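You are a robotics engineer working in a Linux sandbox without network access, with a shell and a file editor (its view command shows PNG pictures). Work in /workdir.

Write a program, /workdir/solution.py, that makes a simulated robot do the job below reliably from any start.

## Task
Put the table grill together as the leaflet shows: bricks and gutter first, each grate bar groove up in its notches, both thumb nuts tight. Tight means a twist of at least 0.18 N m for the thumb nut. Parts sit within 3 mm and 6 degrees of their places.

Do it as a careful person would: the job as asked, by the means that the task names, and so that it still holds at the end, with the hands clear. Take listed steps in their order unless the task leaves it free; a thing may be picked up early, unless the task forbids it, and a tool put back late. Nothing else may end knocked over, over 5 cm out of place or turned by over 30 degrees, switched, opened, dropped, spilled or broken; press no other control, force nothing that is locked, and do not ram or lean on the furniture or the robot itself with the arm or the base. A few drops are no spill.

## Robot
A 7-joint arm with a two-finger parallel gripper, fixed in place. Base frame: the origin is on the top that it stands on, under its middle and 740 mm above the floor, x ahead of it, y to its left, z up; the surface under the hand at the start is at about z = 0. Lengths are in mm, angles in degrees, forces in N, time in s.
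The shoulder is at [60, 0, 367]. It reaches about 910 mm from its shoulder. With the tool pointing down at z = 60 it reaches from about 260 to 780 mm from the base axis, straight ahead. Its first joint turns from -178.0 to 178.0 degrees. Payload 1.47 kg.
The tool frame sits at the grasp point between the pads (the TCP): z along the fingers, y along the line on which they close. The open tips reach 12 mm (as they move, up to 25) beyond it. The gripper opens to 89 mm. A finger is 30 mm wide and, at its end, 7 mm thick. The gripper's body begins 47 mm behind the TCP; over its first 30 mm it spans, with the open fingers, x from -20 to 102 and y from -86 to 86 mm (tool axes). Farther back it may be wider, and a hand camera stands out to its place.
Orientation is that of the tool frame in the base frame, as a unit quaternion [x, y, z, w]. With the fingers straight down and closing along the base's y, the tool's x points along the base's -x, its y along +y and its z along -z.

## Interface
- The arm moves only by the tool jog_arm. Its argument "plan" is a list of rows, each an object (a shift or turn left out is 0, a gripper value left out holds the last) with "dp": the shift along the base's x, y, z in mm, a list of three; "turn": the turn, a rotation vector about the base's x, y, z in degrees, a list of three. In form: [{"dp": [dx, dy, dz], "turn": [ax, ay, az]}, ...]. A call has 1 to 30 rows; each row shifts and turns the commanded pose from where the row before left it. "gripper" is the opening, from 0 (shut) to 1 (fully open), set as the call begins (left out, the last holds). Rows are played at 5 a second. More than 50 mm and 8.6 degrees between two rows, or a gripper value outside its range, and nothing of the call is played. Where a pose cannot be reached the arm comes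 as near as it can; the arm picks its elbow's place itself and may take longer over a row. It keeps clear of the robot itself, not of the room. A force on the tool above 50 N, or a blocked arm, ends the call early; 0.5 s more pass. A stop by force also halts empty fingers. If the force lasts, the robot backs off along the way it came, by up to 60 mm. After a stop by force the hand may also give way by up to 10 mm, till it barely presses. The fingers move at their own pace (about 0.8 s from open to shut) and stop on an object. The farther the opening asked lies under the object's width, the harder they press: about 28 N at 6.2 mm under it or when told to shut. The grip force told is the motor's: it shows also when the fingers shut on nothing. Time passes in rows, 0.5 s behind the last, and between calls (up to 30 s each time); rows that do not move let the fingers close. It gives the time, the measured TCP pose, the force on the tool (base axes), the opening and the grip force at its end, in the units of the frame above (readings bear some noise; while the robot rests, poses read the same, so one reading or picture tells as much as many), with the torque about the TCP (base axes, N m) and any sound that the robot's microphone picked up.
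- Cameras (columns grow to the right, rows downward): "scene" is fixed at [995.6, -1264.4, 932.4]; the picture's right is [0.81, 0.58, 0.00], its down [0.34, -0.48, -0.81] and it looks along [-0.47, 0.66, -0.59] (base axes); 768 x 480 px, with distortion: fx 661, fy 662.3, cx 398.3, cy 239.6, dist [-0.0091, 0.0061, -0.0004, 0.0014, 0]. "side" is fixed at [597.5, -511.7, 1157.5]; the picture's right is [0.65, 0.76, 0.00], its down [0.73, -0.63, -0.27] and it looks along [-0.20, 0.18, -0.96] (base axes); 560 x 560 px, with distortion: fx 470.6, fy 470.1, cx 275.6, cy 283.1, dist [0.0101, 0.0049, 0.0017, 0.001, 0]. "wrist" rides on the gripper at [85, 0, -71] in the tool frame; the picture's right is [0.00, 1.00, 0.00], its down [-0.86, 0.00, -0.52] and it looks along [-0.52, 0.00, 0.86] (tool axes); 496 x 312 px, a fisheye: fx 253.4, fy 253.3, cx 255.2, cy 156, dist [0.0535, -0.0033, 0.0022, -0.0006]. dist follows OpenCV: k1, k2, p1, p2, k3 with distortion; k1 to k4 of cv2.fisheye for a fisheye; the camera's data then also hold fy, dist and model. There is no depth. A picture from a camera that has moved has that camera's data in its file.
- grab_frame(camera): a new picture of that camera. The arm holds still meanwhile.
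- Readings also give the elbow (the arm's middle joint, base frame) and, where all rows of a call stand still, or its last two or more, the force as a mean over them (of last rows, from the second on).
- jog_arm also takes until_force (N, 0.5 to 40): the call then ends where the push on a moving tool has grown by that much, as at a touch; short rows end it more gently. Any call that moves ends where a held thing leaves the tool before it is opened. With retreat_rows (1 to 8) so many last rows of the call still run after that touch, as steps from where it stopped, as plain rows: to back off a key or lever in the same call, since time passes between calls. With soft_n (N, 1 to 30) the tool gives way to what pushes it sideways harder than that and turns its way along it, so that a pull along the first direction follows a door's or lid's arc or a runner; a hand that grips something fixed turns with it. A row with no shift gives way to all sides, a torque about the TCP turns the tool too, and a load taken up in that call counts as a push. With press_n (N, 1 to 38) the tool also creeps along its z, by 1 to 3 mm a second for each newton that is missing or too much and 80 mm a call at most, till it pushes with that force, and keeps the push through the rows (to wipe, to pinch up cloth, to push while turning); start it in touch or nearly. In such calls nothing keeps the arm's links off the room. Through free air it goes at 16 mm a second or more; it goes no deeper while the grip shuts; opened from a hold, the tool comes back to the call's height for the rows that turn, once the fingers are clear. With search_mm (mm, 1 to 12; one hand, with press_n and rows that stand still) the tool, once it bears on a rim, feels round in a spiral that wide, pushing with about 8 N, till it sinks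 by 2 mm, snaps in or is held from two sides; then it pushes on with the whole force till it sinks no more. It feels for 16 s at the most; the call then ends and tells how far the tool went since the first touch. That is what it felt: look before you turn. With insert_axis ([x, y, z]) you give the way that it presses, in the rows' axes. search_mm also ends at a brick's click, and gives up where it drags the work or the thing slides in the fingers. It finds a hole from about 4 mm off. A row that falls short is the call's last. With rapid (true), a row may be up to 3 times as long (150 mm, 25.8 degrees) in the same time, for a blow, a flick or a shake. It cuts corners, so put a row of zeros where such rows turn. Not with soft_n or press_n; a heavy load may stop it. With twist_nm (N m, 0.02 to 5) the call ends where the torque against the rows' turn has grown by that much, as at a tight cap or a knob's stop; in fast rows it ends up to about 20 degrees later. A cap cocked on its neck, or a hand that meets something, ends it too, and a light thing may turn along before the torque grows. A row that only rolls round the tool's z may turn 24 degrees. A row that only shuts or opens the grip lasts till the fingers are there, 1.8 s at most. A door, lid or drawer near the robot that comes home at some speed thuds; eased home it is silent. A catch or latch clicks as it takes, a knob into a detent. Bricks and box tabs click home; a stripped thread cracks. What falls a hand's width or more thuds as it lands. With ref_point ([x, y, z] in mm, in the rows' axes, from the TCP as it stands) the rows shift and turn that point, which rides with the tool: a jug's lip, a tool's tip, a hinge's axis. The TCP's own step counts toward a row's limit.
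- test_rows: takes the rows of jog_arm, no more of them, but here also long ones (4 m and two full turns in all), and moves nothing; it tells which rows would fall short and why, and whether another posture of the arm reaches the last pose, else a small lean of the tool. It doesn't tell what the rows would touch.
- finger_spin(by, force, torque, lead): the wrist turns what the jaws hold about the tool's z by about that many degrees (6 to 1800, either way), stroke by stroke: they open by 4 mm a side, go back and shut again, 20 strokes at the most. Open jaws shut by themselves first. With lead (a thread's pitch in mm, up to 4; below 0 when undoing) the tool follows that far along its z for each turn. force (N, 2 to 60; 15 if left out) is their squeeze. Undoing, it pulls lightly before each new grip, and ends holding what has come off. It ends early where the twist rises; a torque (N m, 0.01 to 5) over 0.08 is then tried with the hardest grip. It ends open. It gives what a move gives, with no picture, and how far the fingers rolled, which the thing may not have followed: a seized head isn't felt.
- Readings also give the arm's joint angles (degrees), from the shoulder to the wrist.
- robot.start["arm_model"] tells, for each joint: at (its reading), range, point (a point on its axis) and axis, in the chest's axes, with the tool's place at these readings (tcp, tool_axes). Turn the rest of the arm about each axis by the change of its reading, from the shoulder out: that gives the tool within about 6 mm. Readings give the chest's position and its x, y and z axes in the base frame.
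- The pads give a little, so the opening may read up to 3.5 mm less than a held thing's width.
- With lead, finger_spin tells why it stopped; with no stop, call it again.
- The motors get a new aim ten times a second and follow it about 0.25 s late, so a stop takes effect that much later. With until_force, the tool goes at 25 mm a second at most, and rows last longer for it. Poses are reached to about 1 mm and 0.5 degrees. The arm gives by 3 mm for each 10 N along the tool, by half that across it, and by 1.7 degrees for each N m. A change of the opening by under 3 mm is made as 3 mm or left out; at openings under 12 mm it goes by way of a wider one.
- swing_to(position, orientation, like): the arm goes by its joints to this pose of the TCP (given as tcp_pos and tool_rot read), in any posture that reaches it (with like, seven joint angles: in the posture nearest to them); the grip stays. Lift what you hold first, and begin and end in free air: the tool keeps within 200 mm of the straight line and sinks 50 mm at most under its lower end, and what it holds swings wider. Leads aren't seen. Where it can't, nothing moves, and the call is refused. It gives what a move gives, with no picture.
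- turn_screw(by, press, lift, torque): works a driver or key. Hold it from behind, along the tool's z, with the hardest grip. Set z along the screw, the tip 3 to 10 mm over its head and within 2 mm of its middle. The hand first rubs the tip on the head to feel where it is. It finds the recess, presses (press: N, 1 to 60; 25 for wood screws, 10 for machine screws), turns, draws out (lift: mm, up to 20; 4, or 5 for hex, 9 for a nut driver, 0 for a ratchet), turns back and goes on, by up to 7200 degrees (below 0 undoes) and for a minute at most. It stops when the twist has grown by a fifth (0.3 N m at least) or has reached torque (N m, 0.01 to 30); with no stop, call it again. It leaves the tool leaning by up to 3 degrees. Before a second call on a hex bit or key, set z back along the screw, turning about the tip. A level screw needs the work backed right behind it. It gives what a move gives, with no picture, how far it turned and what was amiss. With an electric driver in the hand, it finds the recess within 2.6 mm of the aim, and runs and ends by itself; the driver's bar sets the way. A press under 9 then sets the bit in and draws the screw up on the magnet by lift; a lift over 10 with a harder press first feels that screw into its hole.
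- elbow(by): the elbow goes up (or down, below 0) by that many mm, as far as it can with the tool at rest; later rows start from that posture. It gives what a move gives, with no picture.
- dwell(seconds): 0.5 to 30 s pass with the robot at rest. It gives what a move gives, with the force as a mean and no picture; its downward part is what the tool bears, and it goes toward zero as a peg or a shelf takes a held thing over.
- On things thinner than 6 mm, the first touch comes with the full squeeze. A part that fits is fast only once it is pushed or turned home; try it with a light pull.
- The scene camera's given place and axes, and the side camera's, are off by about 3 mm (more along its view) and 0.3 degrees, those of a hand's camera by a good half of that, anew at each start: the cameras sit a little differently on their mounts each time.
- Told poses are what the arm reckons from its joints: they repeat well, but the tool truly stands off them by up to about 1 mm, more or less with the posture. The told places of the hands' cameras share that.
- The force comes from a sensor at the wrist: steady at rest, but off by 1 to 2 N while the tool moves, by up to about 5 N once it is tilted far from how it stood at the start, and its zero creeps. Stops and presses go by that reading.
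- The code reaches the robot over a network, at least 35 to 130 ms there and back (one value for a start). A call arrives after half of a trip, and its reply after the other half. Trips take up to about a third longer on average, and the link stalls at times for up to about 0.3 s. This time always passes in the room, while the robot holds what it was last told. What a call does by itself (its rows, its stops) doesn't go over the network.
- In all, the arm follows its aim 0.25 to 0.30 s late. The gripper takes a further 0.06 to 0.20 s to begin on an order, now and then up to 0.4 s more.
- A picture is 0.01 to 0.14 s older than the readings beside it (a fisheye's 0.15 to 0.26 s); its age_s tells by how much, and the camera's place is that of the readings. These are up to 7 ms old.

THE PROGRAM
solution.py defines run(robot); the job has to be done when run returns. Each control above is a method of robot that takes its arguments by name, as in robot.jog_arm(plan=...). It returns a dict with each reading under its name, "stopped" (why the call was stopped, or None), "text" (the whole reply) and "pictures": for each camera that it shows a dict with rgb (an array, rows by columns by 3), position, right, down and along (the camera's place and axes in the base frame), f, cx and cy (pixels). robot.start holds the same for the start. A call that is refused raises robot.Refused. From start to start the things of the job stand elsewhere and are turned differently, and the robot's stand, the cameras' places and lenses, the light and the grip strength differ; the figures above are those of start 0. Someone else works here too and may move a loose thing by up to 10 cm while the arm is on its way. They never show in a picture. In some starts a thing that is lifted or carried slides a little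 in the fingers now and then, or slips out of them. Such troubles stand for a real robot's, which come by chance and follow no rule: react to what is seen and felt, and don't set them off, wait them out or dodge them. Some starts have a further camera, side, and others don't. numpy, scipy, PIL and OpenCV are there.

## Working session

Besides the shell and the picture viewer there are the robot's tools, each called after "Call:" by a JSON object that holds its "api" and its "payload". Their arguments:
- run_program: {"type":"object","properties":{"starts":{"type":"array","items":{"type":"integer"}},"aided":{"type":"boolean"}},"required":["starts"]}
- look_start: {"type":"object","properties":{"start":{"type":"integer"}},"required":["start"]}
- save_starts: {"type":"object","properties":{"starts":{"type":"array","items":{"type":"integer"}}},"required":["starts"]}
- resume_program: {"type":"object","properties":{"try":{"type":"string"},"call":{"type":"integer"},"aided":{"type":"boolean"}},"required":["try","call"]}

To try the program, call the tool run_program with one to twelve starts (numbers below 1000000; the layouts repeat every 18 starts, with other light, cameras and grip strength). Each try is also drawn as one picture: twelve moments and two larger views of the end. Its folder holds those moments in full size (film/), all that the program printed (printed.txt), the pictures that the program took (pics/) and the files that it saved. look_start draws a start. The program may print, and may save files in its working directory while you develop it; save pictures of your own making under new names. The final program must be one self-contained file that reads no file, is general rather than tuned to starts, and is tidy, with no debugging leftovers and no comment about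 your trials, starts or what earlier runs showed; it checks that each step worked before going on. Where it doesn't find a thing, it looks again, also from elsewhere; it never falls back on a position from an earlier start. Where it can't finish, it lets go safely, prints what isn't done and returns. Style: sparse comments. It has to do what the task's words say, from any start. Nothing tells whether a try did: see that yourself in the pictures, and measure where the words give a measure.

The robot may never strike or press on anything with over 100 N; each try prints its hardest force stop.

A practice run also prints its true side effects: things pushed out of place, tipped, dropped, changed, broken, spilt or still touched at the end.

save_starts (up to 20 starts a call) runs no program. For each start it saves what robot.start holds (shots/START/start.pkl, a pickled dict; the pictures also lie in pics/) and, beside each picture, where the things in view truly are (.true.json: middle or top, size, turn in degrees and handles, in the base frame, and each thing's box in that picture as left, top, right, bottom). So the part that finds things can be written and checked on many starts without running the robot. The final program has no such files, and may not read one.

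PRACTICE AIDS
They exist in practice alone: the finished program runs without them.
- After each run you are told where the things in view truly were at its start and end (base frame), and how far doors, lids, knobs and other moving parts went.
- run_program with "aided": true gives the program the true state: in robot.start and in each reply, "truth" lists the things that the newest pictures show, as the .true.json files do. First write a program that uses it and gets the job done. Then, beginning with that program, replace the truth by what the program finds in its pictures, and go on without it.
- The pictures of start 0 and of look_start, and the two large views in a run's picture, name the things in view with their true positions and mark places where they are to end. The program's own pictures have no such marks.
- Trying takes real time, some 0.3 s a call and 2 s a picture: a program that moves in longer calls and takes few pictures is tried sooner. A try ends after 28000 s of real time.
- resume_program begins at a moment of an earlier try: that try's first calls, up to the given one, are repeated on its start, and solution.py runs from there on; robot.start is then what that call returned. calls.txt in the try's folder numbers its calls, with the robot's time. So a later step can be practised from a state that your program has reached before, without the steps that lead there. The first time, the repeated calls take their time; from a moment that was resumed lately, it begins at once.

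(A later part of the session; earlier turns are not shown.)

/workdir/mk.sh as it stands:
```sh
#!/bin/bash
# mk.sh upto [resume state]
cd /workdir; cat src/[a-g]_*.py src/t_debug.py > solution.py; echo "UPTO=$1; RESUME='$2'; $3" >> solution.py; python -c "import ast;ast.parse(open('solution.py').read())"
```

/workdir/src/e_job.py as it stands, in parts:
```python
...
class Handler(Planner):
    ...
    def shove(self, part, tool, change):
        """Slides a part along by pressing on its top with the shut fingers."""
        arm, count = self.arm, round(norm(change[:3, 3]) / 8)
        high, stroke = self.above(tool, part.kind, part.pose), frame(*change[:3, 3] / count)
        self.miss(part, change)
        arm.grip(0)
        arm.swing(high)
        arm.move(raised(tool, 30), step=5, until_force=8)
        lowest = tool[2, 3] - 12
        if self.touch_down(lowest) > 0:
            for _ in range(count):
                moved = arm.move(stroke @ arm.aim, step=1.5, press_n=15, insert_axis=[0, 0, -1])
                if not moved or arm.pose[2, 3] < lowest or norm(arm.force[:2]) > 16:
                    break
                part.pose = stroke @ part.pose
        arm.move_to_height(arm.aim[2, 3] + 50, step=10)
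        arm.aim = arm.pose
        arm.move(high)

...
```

```bash
cd /workdir; sed -n 428,442p runs/053_start94/log.txt | cut -c1-230; sed -n 308,326p runs/053_start90/log.txt | cut -c1-230; grep -n "^25[0-6]\b" runs/053_start94/calls.txt | cut -c1-250; grep -n -A22 "def shove" src_old048/e_job.py; grep -n "^FIREBOX\|^BRICK" -A9 src/b_models.py | head -70
```

```text
  plan firebrick None
  plan firebrick None
  plan firebrick None
    #248 t=473.2 jog_arm 3 {'gripper': 0.0} p=[436.5, -241.2, 204.2] w=0.0/22.2 F=[0.3, 0.5, 0.9] M=[-0.1, 0.04, 0.02] 
    #249 t=474.9 swing_to 0 {} p=[236.1, -223.3, 205.9] w=0.0/22.9 F=[0.5, 0.5, 0.7] M=[-0.05, 0.08, 0.0] J=[ -48  -26   -4  163   -3   42 -147] 
    #250 t=479.5 jog_arm 20 {'until_force': 8} p=[235.8, -222.9, 109.5] w=0.0/22.6 F=[1.0, 0.3, 0.8] M=[-0.03, 0.15, 0.0] 
    #251 t=486.1 jog_arm 30 {'until_force': 1.5} p=[236.3, -223.2, 86.0] w=0.0/22.5 F=[0.6, 1.0, 1.1] M=[-0.14, 0.1, 0.01] 
    #252 t=488.8 jog_arm 25 {'until_force': 1.5} p=[236.1, -223.4, 79.4] w=0.0/22.3 F=[0.8, 1.4, 1.8] M=[-0.17, 0.11, 0.01] stopped in row 11: the force on the tool changed by as much as was ask
    #253 t=490.4 jog_arm 5 {'press_n': 15, 'insert_axis': [0, 0, -1]} p=[242.1, -222.7, 79.8] w=0.0/22.5 F=[-6.4, 4.3, 16.3] M=[-0.18, 0.18, 0.01] 
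    #254 t=492.1 jog_arm 5 {'press_n': 15, 'insert_axis': [0, 0, -1]} p=[250.3, -223.4, 81.3] w=0.0/22.5 F=[0.6, 0.4, 0.9] M=[-0.05, 0.08, 0.0] stopped in row 5: the force on the tool passed its limit at 86 N (the  stops so far=1,
    #255 t=493.9 jog_arm 6 {} p=[250.5, -223.5, 131.0] w=0.0/22.7 F=[0.7, 0.9, 0.7] M=[-0.12, 0.11, 0.0]  stops so far=1, the hardest at 86 N
    #256 t=495.1 jog_arm 3 {} p=[236.1, -223.2, 206.3] w=0.0/22.1 F=[0.2, 0.8, 1.1] M=[-0.11, 0.03, 0.0]  stops so far=1, the hardest at 86 N
SHOVE firebrick [ 236.34 -223.37   79.78] [30.  0.]
    #257 t=496.4 jog_arm 3 {'gripper': 0.13513513513513514} p=[236.1, -223.1, 206.0] w=12.0/0.1 F=[0.5, 0.6, 0.9] M=[-0.07, 0.07, -0.01]  stops so far=1, the hardest at 86 N
    #258 t=498.0 swing_to 0 {} p=[366.5, -264.1, 204.4] w=12.0/0.1 F=[0.6, 0.9, 0.9] M=[-0.17, 0.08, 0.03] J=[ -44   10   -3  125   14   62 -152]  stops so far=1, the hardest at 86 N
  plan firebrick None
    #157 t=316.0 jog_arm 3 {'gripper': 0.0} p=[200.0, -424.9, 204.7] w=0.0/17.4 F=[0.4, 0.5, 0.0] M=[-0.07, 0.06, 0.02] 
    #158 t=317.3 swing_to 0 {} p=[193.1, -375.7, 206.2] w=0.0/17.5 F=[-0.2, 0.3, -0.2] M=[-0.04, -0.04, 0.0] J=[ -71   -2    1  142    0   40 -157] 
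    #159 t=321.9 jog_arm 20 {'until_force': 8} p=[192.6, -376.7, 110.1] w=0.0/17.8 F=[-0.1, 0.4, -0.2] M=[-0.07, -0.01, 0.0] 
    #160 t=328.5 jog_arm 30 {'until_force': 1.5} p=[192.5, -375.9, 86.4] w=0.0/17.7 F=[-0.1, 0.7, -0.4] M=[-0.11, -0.01, 0.0] 
    #161 t=330.8 jog_arm 25 {'until_force': 1.5} p=[192.6, -376.3, 80.5] w=0.0/17.5 F=[-0.2, 0.3, -0.2] M=[-0.05, -0.02, -0.01] stopped in row 9: the force on the tool changed by as much as was aske
    #162 t=332.6 jog_arm 6 {'press_n': 15, 'insert_axis': [0, 0, -1]} p=[197.1, -379.9, 80.6] w=0.0/17.7 F=[-9.7, 1.8, 17.5] M=[-0.3, 0.17, -0.12] 
    #163 t=334.4 jog_arm 6 {'press_n': 15, 'insert_axis': [0, 0, -1]} p=[212.4, -380.7, 82.5] w=0.0/17.7 F=[0.2, 0.7, 14.7] M=[-0.29, -0.07, -0.02] 
    #164 t=336.1 jog_arm 6 {'press_n': 15, 'insert_axis': [0, 0, -1]} p=[219.8, -380.1, 82.7] w=0.0/15.9 F=[0.2, 1.6, 14.9] M=[-0.25, 0.02, 0.02] 
    #165 t=337.9 jog_arm 6 {'press_n': 15, 'insert_axis': [0, 0, -1]} p=[227.0, -380.1, 82.5] w=0.0/16.2 F=[-2.3, 2.0, 15.8] M=[-0.27, 0.08, 0.03] 
    #166 t=339.7 jog_arm 6 {'press_n': 15, 'insert_axis': [0, 0, -1]} p=[234.1, -380.1, 82.3] w=0.0/16.1 F=[-3.3, 1.2, 15.5] M=[-0.3, 0.09, 0.02] 
    #167 t=341.4 jog_arm 6 {'press_n': 15, 'insert_axis': [0, 0, -1]} p=[243.1, -379.4, 82.8] w=0.0/16.3 F=[-4.2, 2.7, 16.4] M=[-0.28, 0.16, -0.01] 
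    #168 t=343.2 jog_arm 6 {'press_n': 15, 'insert_axis': [0, 0, -1]} p=[249.9, -378.5, 81.0] w=0.0/16.4 F=[-6.6, 3.9, 17.7] M=[-0.24, 0.17, -0.06] 
    #169 t=345.0 jog_arm 6 {'press_n': 15, 'insert_axis': [0, 0, -1]} p=[256.8, -378.2, 80.9] w=0.0/16.2 F=[-7.9, 2.7, 14.3] M=[-0.24, 0.17, -0.15] 
    #170 t=347.0 jog_arm 6 {'press_n': 15, 'insert_axis': [0, 0, -1]} p=[266.3, -377.4, 80.7] w=0.0/18.1 F=[0.4, 1.6, 1.4] M=[-0.11, -0.06, 0.01] stopped in row 6: the force on the tool passed its limit at 50 N (the  stops so far=
    #171 t=348.6 jog_arm 5 {} p=[265.7, -377.9, 131.1] w=0.0/17.6 F=[0.2, 0.7, -0.2] M=[-0.11, 0.03, -0.02]  stops so far=1, the hardest at 50 N
    #172 t=350.1 jog_arm 4 {} p=[193.2, -375.5, 205.7] w=0.0/17.9 F=[0.0, 0.4, -0.5] M=[-0.04, 0.0, -0.01]  stops so far=1, the hardest at 50 N
SHOVE firebrick [ 192.81 -376.1    80.1 ] [75.  0.]
    #173 t=351.4 jog_arm 3 {'gripper': 0.13513513513513514} p=[193.4, -376.0, 205.7] w=12.0/0.1 F=[-0.1, 0.4, -0.5] M=[-0.06, -0.01, 0.0]  stops so far=1, the hardest at 50 N
250:250 479.5 s jog_arm
251:251 486.1 s jog_arm
252:252 488.8 s jog_arm
253:253 490.4 s jog_arm
254:254 492.1 s jog_arm
255:255 493.9 s jog_arm
256:256 495.1 s jog_arm
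429:    def shove(self, part, tool, change):
430-        """Slides a part along by pressing on its top with the shut fingers, in short strokes."""
431-        arm, count = self.arm, round(norm(change[:3, 3]) / 10)
432-        high, stroke = self.above(tool, part.kind, part.pose), frame(*change[:3, 3] / count)
433-        self.miss(part, change)
434-        arm.grip(0)
435-        arm.swing(high)
436-        arm.move(raised(tool, 30), step=5, until_force=8)
437-        for _ in range(count):
438-            if self.touch_down(tool[2, 3] - 12) < 0:
439-                break
440-            arm.move_to_height(arm.aim[2, 3] - 3.5, step=1)
441-            if not arm.move(stroke @ arm.aim, step=2, until_force=10):
442-                break
443-            part.pose = stroke @ part.pose
444-            arm.move_to_height(arm.aim[2, 3] + 6)
445-        arm.move_to_height(arm.aim[2, 3] + 50, step=10)
446-        arm.move(high)
447-
448-    def is_still_there(self, part):
449-        """Looks at the part from close by. After a grasp has failed here, a doubtful look is passed."""
450-        kind, view, things = part.kind, self.look(), self.things(part)
451-        pose, share = refine([view], kind.shape, part.pose, (0.3, 0.3, 0, 0, 0, 0.2), things, credit=20)
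272:FIREBOX = firebox()
273:FIREBOX_TOP = FIREBOX.showing(FIREBOX.edges[FIREBOX.edges[:, 2] > 40])
274-ROBOT_FOOT = Shape(cuboids((-140, 139, -128, 140, 71, 103)))
275-RAIL_RACK = rack((-82, 82, -61.5, 61.5, 0, 6), (58, 82, 3.5, 41.5, 6, 25), (58, 82, 48.5, 61.5, 6, 25))
276-BAR_RACK = rack((56, 74, -150, 150, 0, 12), (-56, 56, 128, 147, 0, 8))
277-# The fireplace's face and its crank, from the firebox's place along the base's axes.
278-FIREPLACE = cuboids((-400, 700, 485, 700, 0, 1000), (115, 195, 395, 485, 445, 485))
279-
280:BRICK = Kind("firebrick", block(74, 54, 22), (22,), creamy, 1.9, 0,
281-             [frame(x, 0, 29.5) for x in (0, -79.4, 79.4)], 5.5, 2.8,
282-             [Grip(54, spare, (0, 0, height), cost=(12 - spare + height - 10) / 4)
283-              for spare in (12, 7) for height in (10, 14.5)], tugs(54, (0, -20, -35, 20, 35)),
284-             play=(1, 0.3, 2, 0.1, 0.2, 0.3), reversible=True)
285-GUTTER = Kind("fat gutter", gutter(), (22,), silvery, 1.8, 0, [frame(0, -116, 46)], 12, 6,
286-              [Grip(2.5, 10, (0, side * 11.75, 9), roll=roll, cost=abs(roll) / 3)
287-               for side in (-1, 1) for roll in (0, -5, 5)], tugs(2.5, (-45, -90, 45, 90), (-11.75, 11.75)),
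288-              hollows=range(-104, 105, 8),
289-              marks=np.vstack([line((-117, y, z), (117, y, z)) for y in (-10.3, 10.3) for z in (1.7, 22)]))
```

```bash
cd /workdir; cat > solution.py <<'E'
import numpy as np
def run(robot):
    def show(n, r): print(n, r['tcp_pos'], r['ft_force'], (r['stopped'] or '')[:60])
    r = robot.start
    for k in range(10):
        dz = float(np.clip(0.3 * (r['ft_force'][2] - 15), -4, 2))
        r = robot.jog_arm(plan=[{'dp': [0, 0, dz / 2]}] * 2); show('z', r)
        r = robot.jog_arm(plan=[{'dp': [1.5, 0, 0]}] * 4, until_force=14); show('x', r)
    r = robot.jog_arm(plan=[{'dp': [0, 0, 10]}] * 8)
E
```

```text
(no output)
```

Call:
{"api": "resume_program", "payload": {"try": "053_start94", "call": 252}}

```text
start 94: the program ran to its end; ended at 515 s after 21 calls; force stops 2, the hardest at 65 N; side effects: none; picture: runs/054_start94/film.png
truly, at the start (base frame, mm): grill firebox middle [314.0, -294.0, 58.0], turned 95.0 degrees; firebrick middle [532.0, -466.0, 11.0], turned 178.0 degrees; firebrick middle [505.0, -376.0, 11.0], turned 168.0 degrees; firebrick middle [499.0, -281.0, 11.0], turned 175.0 degrees; fat gutter middle [338.0, 99.0, 11.0], turned -179.0 degrees; notched rail middle [362.0, -65.0, 20.0], turned -176.0 degrees; notched rail middle [359.0, -21.0, 20.0], turned -176.0 degrees; wind shield middle [356.0, 25.0, 50.0], turned -176.0 degrees; grate bar middle [520.0, -638.0, 18.0], turned 169.0 degrees; grate bar middle [485.0, -632.0, 18.0], turned 169.0 degrees; grate bar middle [449.0, -625.0, 18.0], turned 169.0 degrees; grate bar middle [414.0, -618.0, 18.0], turned 169.0 degrees; grate bar middle [379.0, -612.0, 18.0], turned 169.0 degrees; grate bar middle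 [343.0, -605.0, 18.0], turned 169.0 degrees; grate bar middle [308.0, -598.0, 18.0], turned 169.0 degrees; grate bar middle [272.0, -592.0, 18.0], turned 169.0 degrees
truly, at the end (base frame, mm): grill firebox middle [314.0, -294.0, 58.0], turned 95.0 degrees; firebrick middle [294.0, -296.0, 40.0], turned 94.0 degrees; firebrick middle [301.0, -374.0, 40.0], turned -85.0 degrees; firebrick middle [249.0, -221.0, 45.0], turned 95.0 degrees; fat gutter middle [338.0, 99.0, 11.0], turned -179.0 degrees; notched rail middle [362.0, -65.0, 20.0], turned -176.0 degrees; notched rail middle [359.0, -21.0, 20.0], turned -176.0 degrees; wind shield middle [356.0, 25.0, 50.0], turned -176.0 degrees; grate bar middle [520.0, -638.0, 18.0], turned 169.0 degrees; grate bar middle [485.0, -632.0, 18.0], turned 169.0 degrees; grate bar middle [449.0, -625.0, 18.0], turned 169.0 degrees; grate bar middle [414.0, -618.0, 18.0], turned 169.0 degrees; grate bar middle [379.0, -612.0, 18.0], turned 169.0 degrees; grate bar middle [343.0, -605.0, 18.0], turned 169.0 degrees; grate bar middle [308.0, -598.0, 18.0], turned 169.0 degrees; grate bar middle [272.0, -592.0, 18.0], turned 169.0 degrees
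z [236.0, -223.5, 79.0] [-2.4, 5.6, 14.8] 
x [238.6, -223.1, 79.2] [-9.7, 3.3, 18.0] 
z [239.6, -222.9, 79.3] [-8.3, 2.5, 14.0] 
x [244.6, -222.6, 81.0] [-9.9, 5.3, 20.2] 
z [248.7, -224.4, 80.8] [1.5, 0.1, 1.3] stopped in row 2: the force on the tool passed its limit at 
x [253.1, -223.5, 81.2] [-0.3, 0.7, 3.9] 
z [254.0, -223.5, 81.1] [-0.1, 4.5, 13.2] 
x [257.9, -223.9, 81.4] [-5.0, 2.9, 15.8] 
z [257.9, -223.9, 81.4] [-4.8, 3.0, 15.6] 
x [264.1, -223.6, 81.1] [0.0, 1.6, 2.3] stopped in row 4: the force on the tool changed by as much a
z [265.1, -223.6, 81.0] [-0.2, 4.5, 12.4] 
x [271.4, -223.1, 80.1] [1.5, 2.7, 7.9] 
z [272.5, -222.8, 79.6] [3.4, 5.5, 12.7] 
x [276.6, -223.6, 78.1] [-0.7, 2.3, 10.8] 
z [276.6, -223.6, 78.1] [-0.6, 3.3, 12.2] 
x [279.4, -223.3, 77.6] [1.3, 0.7, 1.8] stopped in row 4: the force on the tool changed by as much a
z [280.3, -223.4, 77.0] [1.0, 3.8, 12.0] 
x [281.6, -223.7, 77.2] [1.8, 0.9, 2.6] stopped in row 4: the force on the tool changed by as much a
z [282.4, -223.9, 76.8] [1.8, 3.5, 9.2] 
x [284.5, -223.9, 76.1] [1.1, 0.7, 1.8] stopped in row 4: the force on the tool passed its limit at
```

```bash
cd /workdir; sed -i 's/press_n=15/press_n=12/' src/e_job.py; cat src/b_models.py
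```

```text
FULL_OPENING = 88.8
STRAIGHTEST_ELBOW = 35
CAMERA_PLACE = (85, 0, -71)
WRIST = (0, 0, -270)


def tips(opening):
    """How far the finger tips stand beyond the TCP."""
    return np.sqrt(55 ** 2 - (opening / 2 - 9) ** 2) - 29.9


@functools.cache
def hand(opening):
    y, z = opening / 2, tips(opening)
    fingers = cuboids((-15.5, 15.5, y, y + 7, z - 38, z), (-8.5, 8.5, y, y + 13.5, z - 38, z - 8),
                      (-15, 15, y + 1, y + 18, z - 53, z - 38), (-14.5, 14.5, y / 2, y + 33, z - 68, z - 50),
                      (-7, 7, y + 26, y + 53, z - 90, z - 62), (-24, 33, -53, 53, -110, -47), mirror="y")
    rest = cuboids((-58, -30, -18, 18, -122, -80), (66, 114, -16, 16, -102, -64), (-40, 66, -45, 45, -180, -100))
    return Shape(np.vstack([fingers, rest]), core=fingers + (-1.5, 1.5))


def firebox():
    """x runs from ear to ear and y toward the back wall; the origin is on the table."""
    body = cuboids((126.3, 130, -85, 85, 26, 78), (126.3, 130, -85, -69, 78, 100), (126.3, 130, -61, 21, 78, 100),
                   (126.3, 130, 29, 85, 78, 100), (-126.3, 126.3, 81, 85, 26, 100), (-126.3, 126.3, -85, -81, 26, 74),
                   (-126.3, 126.3, -81, 81, 26, 29.5), (130, 178, -50, 50, 73, 76),
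                   (-120.5, 120.5, 28.2, 30.7, 29.5, 35), (-120.5, 120.5, -30.7, -28.2, 29.5, 35),
                   (38.3, 40.9, -28.2, 28.2, 29.5, 35), (118, 120.5, -28.2, 28.2, 29.5, 35),
                   (100, 124, -132.8, -85, 43, 46), (121.2, 124, -130, -101.8, 46, 58),
                   (100, 124, -132.8, -130, 46, 58), (100, 124, -101.8, -99, 46, 58),
                   (96.5, 111.2, 90, 92.5, 62, 96), (111.2, 114.4, 85, 92.5, 62, 99.5), mirror="x")
    pegs = cuboids((161, 167, -3, 3, 76, 116), (161.5, 166.5, 32.5, 37.5, 76, 89), mirror="xy")
    return Shape(np.vstack([body, pegs]), outline(body, 4))


def rail():
    teeth = [(x - 6, x + 6, -3, 3, 20, 29) for x in (0, 30, 60, 90)]
    solid = cuboids((-125, 125, -3, 3, 0, 14), (-135, 135, -3, 3, 14, 20), (114, 135, -3, 3, 20, 29), *teeth,
                    mirror="x")
    return Shape(solid, outline(solid))


def block(length, width, height):
    solid = cuboids((-length / 2, length / 2, -width / 2, width / 2, 0, height))
    return Shape(solid, outline(solid))


def rack(*rows):
    solid = cuboids(*rows, mirror="xy")
    return Shape(solid, outline(solid, 4))


def handle():
    shape = block(110, 24, 24)
    shape.edges = np.vstack([shape.edges] + [circle(x, 24, 3.65, 10) for x in (-35, 0, 35)])
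    return shape


def nut():
    solid = cuboids((-13, 13, -5, 5, 4, 16), (-5, 5, -13, 13, 4, 16), (-10.5, 10.5, -10.5, 10.5, 4, 16),
                    (-7, 7, -7, 7, 0, 4))
    core = cuboids((-12, 12, -4, 4, 4, 16), (-4, 4, -12, 12, 4, 16), (-9, 9, -9, 9, 4, 16),
                   (-5.5, 5.5, -5.5, 5.5, 0, 4))
    return Shape(solid, np.vstack([circle(0, 16, 13, 32), circle(0, 16, 3.5, 12)]), core)


def gutter():
    solid = cuboids((-120, 120, -13, 13, 0, 1.5), (-120, 120, 10.5, 13, 0, 22), (117.5, 120, -13, 13, 0, 22),
                    mirror="xy")
    filled = block(240, 26, 22)
    return Shape(solid, filled.edges, core=filled.solid)


def shield():
    solid = cuboids((-110, 110, -1.5, 1.5, 0, 80), (-110, 110, -4, 4, 80, 88))
    caps = np.vstack([circle(x, 85, 3.3, 20) for x in (-106.3, 106.3)])
    rim = [line((-106, y, 85), (106, y, 85)) for y in (-3.3, 3.3)] + [caps[np.abs(caps[:, 0]) > 107.5]]
    return Shape(solid, np.vstack(rim), core=cuboids((-109, 109, -1.5, 1.5, 0, 80), (-107, 107, -3, 3, 80, 85)))


def bar():
    solid = cuboids((-95, 95, -8, 8, 0, 16), (-41, 41, -3, 3, -5, 0))
    core = cuboids((-95, 95, -8, 8, 0, 8), (-95, 95, 7, 8, 8, 16), mirror="y")
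    edges = outline(solid[:1])
    grooves = [line((x, 0, 9), (x, y, 16), 1.5) for x in (-95, 95) for y in (-6.2, 6.2)]
    return Shape(solid, np.vstack([edges[(edges[:, 4] == 0) | (edges[:, 2] == 0)], *grooves]), core)


def ramp(value, low, high):
    return np.clip((value - low) / (high - low), 0, 1)


def yellowish(red, green, blue):
    return ramp((green - blue) / (green + blue), 0.02, 0.06)


def creamy(red, green, blue):
    return yellowish(red, green, blue) * ramp(red, 70, 140)


def golden(red, green, blue):
    return ramp((green - blue) / (green + blue), 0.1, 0.2)


def brassy(red, green, blue):
    return ramp((green - blue) / (green + blue) - (red - green) / (red + green), 0.04, 0.16) * ramp(green, 35, 65)


def reddish(red, green, blue):
    return ramp((red - green) / (red + green), 0.02, 0.07) * ramp((red - blue) / (red + blue), 0, 0.04)


def dark(red, green, blue):
    return 1 - blue / 255


def silvery(red, green, blue):
    return ramp(np.abs((red - blue) / (red + blue) + 0.02), 0.11, 0.05) * ramp(red, 40, 200)


class Grip:
    """Where the shut finger tips meet on a part. `pose` is the tool's to the part, `held` the part's to the tool.

    A grip with a `lie` is given in that frame, and is meant for a part that has fallen.
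    """

    def __init__(self, width, spare, tip, yaw=0, pitch=0, roll=0, cost=0, lie=None):
        base, aside = np.eye(4) if lie is None else lie, 1.5 * np.sign(tip[1]) * (yaw == 0)
        self.pose = base @ frame(y=aside) @ downward(*tip, yaw, pitch, roll) @ frame(z=-tips(width))
        self.held = frame(z=tips(width)) @ inv(base @ downward(*tip, yaw, pitch))
        self.width, self.opening, self.release = width, min(round(width + spare, 1), 88), width + min(spare, 7)
        self.cost, self.lie = cost, lie


def tugs(width, places, sides=(0,)):
    return [Grip(width, 10, (x, y, 4 + 15.5 * np.sin(np.radians(pitch))), pitch=pitch, cost=pitch / 10 + abs(x) / 40)
            for x in places for y in sides for pitch in (0, 30, 60)]


def teeth_grips():
    """Grips by which a leaning or flat rail can be taken up and held upright."""
    grips = [Grip(72, 10, (0, 0, 21.4), yaw, lie=np.eye(4)) for yaw in (90, -90)]
    for yaw, pitch in itertools.product((90, -90), (25, 32, 40)):
        angle = np.radians(pitch)
        y, z = 15.5 * np.cos(angle) - 2, 20.7 + 5 * np.tan(angle) - 15.5 * np.sin(angle)
        grips.append(Grip(72, 8, (0, y * np.sign(yaw), z), yaw, -pitch, lie=np.eye(4)))
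    return grips


@dataclass(eq=False)
class Kind:
    """A sort of part. Its frame is at the middle of its underside, with x along its length."""

    name: str
    shape: Shape
    levels: tuple  # heights of the edges to search for
    colour: Callable
    merit: float  # what the search's score and the share of matching edges have to reach together
    rest: float  # height at which it waits
    seats: list  # poses in the firebox's frame
    entry: float  # it can catch from this far above its seat
    slack: float  # and is past all catches at this height
    grips: list
    tugs: list = ()  # grips for drawing it out from under something
    turns: tuple = (0, 180)
    play: tuple = ()  # how far it may sit off in the fingers, along and about the tool's axes
    hollows: range = ()  # places along its length where its top is hollow
    marks: np.ndarray = None  # edges that tell which side is up
    blanks: np.ndarray = None  # lines beside those that show no edge
    rescues: list = ()  # grips by which it goes from a fall straight to its seat
    reversible: bool = False
    teeth: float = 0  # how much of its height is not solid

    @property
    def size(self):
        return self.shape.bounds[0, :, 1] * (2, 2, 1)

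    def middle(self, pose):
        return apply(pose, (0, 0, self.size[2] / 2))

    def rolled(self, pose, angle):
        axis = frame(z=(self.size[2] - self.teeth) / 2)
        return pose @ axis @ frame(roll=angle) @ inv(axis)

    def twins(self, pose):
        """The poses, turned about its upright axis, in which it looks the same as in this one."""
        return [pose @ frame(yaw=yaw) for yaw in self.turns]

    def lies(self):
        """For each way to lay it down, the frame at the middle of what is then its underside, and its size there."""
        turns, (low, high) = Rotation.create_group("O").as_matrix().round(), self.shape.bounds[0].T
        return [(rigid((low + high) / 2, turn) @ frame(z=-size[2] / 2), size)
                for turn, size in zip(turns, (high - low) @ np.abs(turns))]

    def topside(self, pose):
        """The lie that is nearest to level in this pose, with x along its length, and its size."""
        lengthwise = [(lie, size) for lie, size in self.lies if size[0] >= size[1]]
        return min(lengthwise, key=lambda each: tilt(pose @ each[0]))

    def grounded(self, pose):
        """The pose, laid flat if it all but lies on the table."""
        lie, size = self.topside(pose)
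        side = pose @ lie
        if apply(side, CORNERS * size * (0.5, 0.5, 0))[:, 2].max() < (2.5 if size[0] > 50 else 6):
            return frame(*side[:2, 3], 0, heading(side)) @ inv(lie)
        return pose

    def fetching_grips(self):
        grips = []
        for lie, (length, width, height) in self.lies:
            leans = ((0, 0), (20, 0), (40, 0), (0, -20), (0, 20))
            for share, (pitch, roll), (depth, spare) in itertools.product((0, -0.15, 0.15, -0.3, 0.3), leans,
                                                                          ((14, 16), (14, 10), (9, 10))):
                z = max(height - depth, 1.2) + 15.5 * np.sin(np.radians(pitch))
                cost = abs(share) * length / 10 + (pitch + 3 * abs(roll)) / 20 + (30 - depth - spare) / 4
                if width < 78:
                    grips.append(Grip(width, spare + abs(roll) * depth / 30, (share * length, 0, z), 0, pitch, roll,
                                      cost + (width > length), lie))
        return grips

    def grips_from_above(self, pose, slope, limit=np.inf):
        """The fetching grips below this cost for the side that is up, if that slopes by less than this."""
        lie, _ = self.topside(pose)
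        return [grip for grip in self.fetching_grips
                if tilt(pose @ lie) < slope and grip.cost < limit and tilt(inv(lie) @ grip.lie) < 1]

    def by_side(self, grips):
        """The grips that are meant for it standing upright, and those for when its wrong side is up."""
        return ([grip for grip in grips if tilt(grip.lie) < 1],
                [grip for grip in grips if 1 < tilt(grip.lie) < (179 if self.reversible else 181)])

    def tipping_grips(self):
        """Grips that hold it both lying and stood on its end."""
        return [Grip(width, spare, (min(12, length / 2 - 13), 0, max(13, height - 6)), 0, 50, 0, (22 - spare) / 5, lie)
                for lie, (length, width, height) in self.lies if width < 78 and length > 1.5 * height
                for spare in (22, 12)]


class Round(Kind):
    """A nut: it stands on its hub, lies on its top or stands on its rim."""

    upright, inverted, on_rim = np.eye(4), frame(z=16, roll=180), frame(13, 0, 8, pitch=-90)

    def fetching_grips(self):
        holds = [(self.upright, 0, 0, 4), (self.upright, 0, 0, 9), (self.upright, 20, 0, 9), (self.upright, 40, 0, 11),
                 (self.inverted, 0, 0, 2), (self.inverted, 0, 0, 6), (self.on_rim, 0, 0, 9)]
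        grips = [Grip(25.5, spare, (x, 0, z), 0, pitch, 0, (16 - spare + pitch / 10 + z) / 4, lie)
                 for lie, pitch, x, z in holds for spare in (16, 9)]
        return grips + [Grip(16, 10, (0, 0, z), 90, cost=z / 3, lie=self.on_rim) for z in (10, 17)]

    def tipping_grips(self):
        return [Grip(25.5, spare, (x, 0, 14.6), 0, 60, 0, (16 - spare) / 4, lie)
                for lie, x in ((self.upright, 4), (self.inverted, 4.5)) for spare in (16, 9)]


@dataclass(eq=False)
class Part:
    kind: Kind
    pose: np.ndarray
    seat: np.ndarray = None
    held: np.ndarray = None
    insertions: int = 0


FIREBOX = firebox()
FIREBOX_TOP = FIREBOX.showing(FIREBOX.edges[FIREBOX.edges[:, 2] > 40])
ROBOT_FOOT = Shape(cuboids((-140, 139, -128, 140, 71, 103)))
RAIL_RACK = rack((-82, 82, -61.5, 61.5, 0, 6), (58, 82, 3.5, 41.5, 6, 25), (58, 82, 48.5, 61.5, 6, 25))
BAR_RACK = rack((56, 74, -150, 150, 0, 12), (-56, 56, 128, 147, 0, 8))
# The fireplace's face and its crank, from the firebox's place along the base's axes.
FIREPLACE = cuboids((-400, 700, 485, 700, 0, 1000), (115, 195, 395, 485, 445, 485))

BRICK = Kind("firebrick", block(74, 54, 22), (22,), creamy, 1.9, 0,
             [frame(x, 0, 29.5) for x in (0, -79.4, 79.4)], 5.5, 2.8,
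             [Grip(54, spare, (0, 0, height), cost=(12 - spare + height - 10) / 4)
              for spare in (12, 7) for height in (10, 14.5)], tugs(54, (0, -20, -35, 20, 35)),
             play=(1, 0.3, 2, 0.1, 0.2, 0.3), reversible=True)
GUTTER = Kind("fat gutter", gutter(), (22,), silvery, 1.8, 0, [frame(0, -116, 46)], 12, 6,
              [Grip(2.5, 10, (0, side * 11.75, 9), roll=roll, cost=abs(roll) / 3)
               for side in (-1, 1) for roll in (0, -5, 5)], tugs(2.5, (-45, -90, 45, 90), (-11.75, 11.75)),
              hollows=range(-104, 105, 8),
              marks=np.vstack([line((-117, y, z), (117, y, z)) for y in (-10.3, 10.3) for z in (1.7, 22)]))
RAIL = Kind("notched rail", rail(), (29, 20), golden, 1.35, 6, [frame(0, y, 64) for y in (-65, 25)], 22, 6,
            [Grip(72, 8, (0, 0, 21.4), yaw=90)], play=(0, 0.3, 2, 0.5, 0.1, 0.5), rescues=teeth_grips(), teeth=9)
BAR = Kind("grate bar", bar(), (16,), silvery, 1.6, 12, [frame(x, -20, 84, 90) for x in range(-105, 106, 30)], 9, 2.5,
           [Grip(16, 10, (0, 0, z), pitch=pitch, cost=pitch / 5) for z, pitch in ((8.5, 0), (10, 15), (12.5, 30))],
           hollows=range(-87, 88, 6),
           marks=np.vstack([line((-38, y, -5), (38, y, -5)) for y in (-3, 3)]),
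           blanks=np.vstack([line((x, y, -5), (1.8 * x, y, -5)) for x in (-46, 46) for y in (-3, 3)]))
SHIELD = Kind("wind shield", shield(), (85,), silvery, 1.85, 6, [frame(0, 87.5, 65)], 35, 6,
              [Grip(8, 14, (x, 0, 70), cost=abs(x) / 4) for x in (0, -30, 30)],
              rescues=[Grip(8, 20, (x, 0, 70), cost=abs(x) / 4, lie=np.eye(4)) for x in (0, -30, 30)])
HANDLE = Kind("handle", handle(), (24,), reddish, 1.9, 0, [frame(x, 0, 76, 90) for x in (-163.5, 163.5)], 40, 6,
              [Grip(24, spare, (0, 0, 9), cost=(14 - spare) / 4) for spare in (14, 7)], tugs(24, (0, -25, -45, 25, 45)),
              play=(1, 0.3, 1, 0.1, 0.2, 0.3), hollows=range(-35, 36, 35), reversible=True)
NUT = Round("thumb nut", nut(), (16,), yellowish, 2.1, 0, [frame(x, 0, 100) for x in (-163.5, 163.5)], 16, 9,
            [Grip(25.5, spare, (0, 0, 4), cost=(13 - spare) / 4) for spare in (13, 8)], tugs(25.5, (-8, 0, 8)),
            tuple(range(0, 360, 30)), play=(0, 0.3, 0.5, 0.1, 0.2, 0.3),
            marks=np.vstack([circle(0, 4, 13, 32), circle(0, 0, 8, 24), circle(0, 0, 3.5, 12)]))
LEAFLET_ORDER = (BRICK, GUTTER, RAIL, BAR, SHIELD, HANDLE, NUT)
```

```bash
cd /workdir; ./mk.sh 7 '' ''; df -h . | tail -1; du -sh runs | tail -1
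```

```text
/dev/vda        252G   13G   69G  16% /
11G	runs
```

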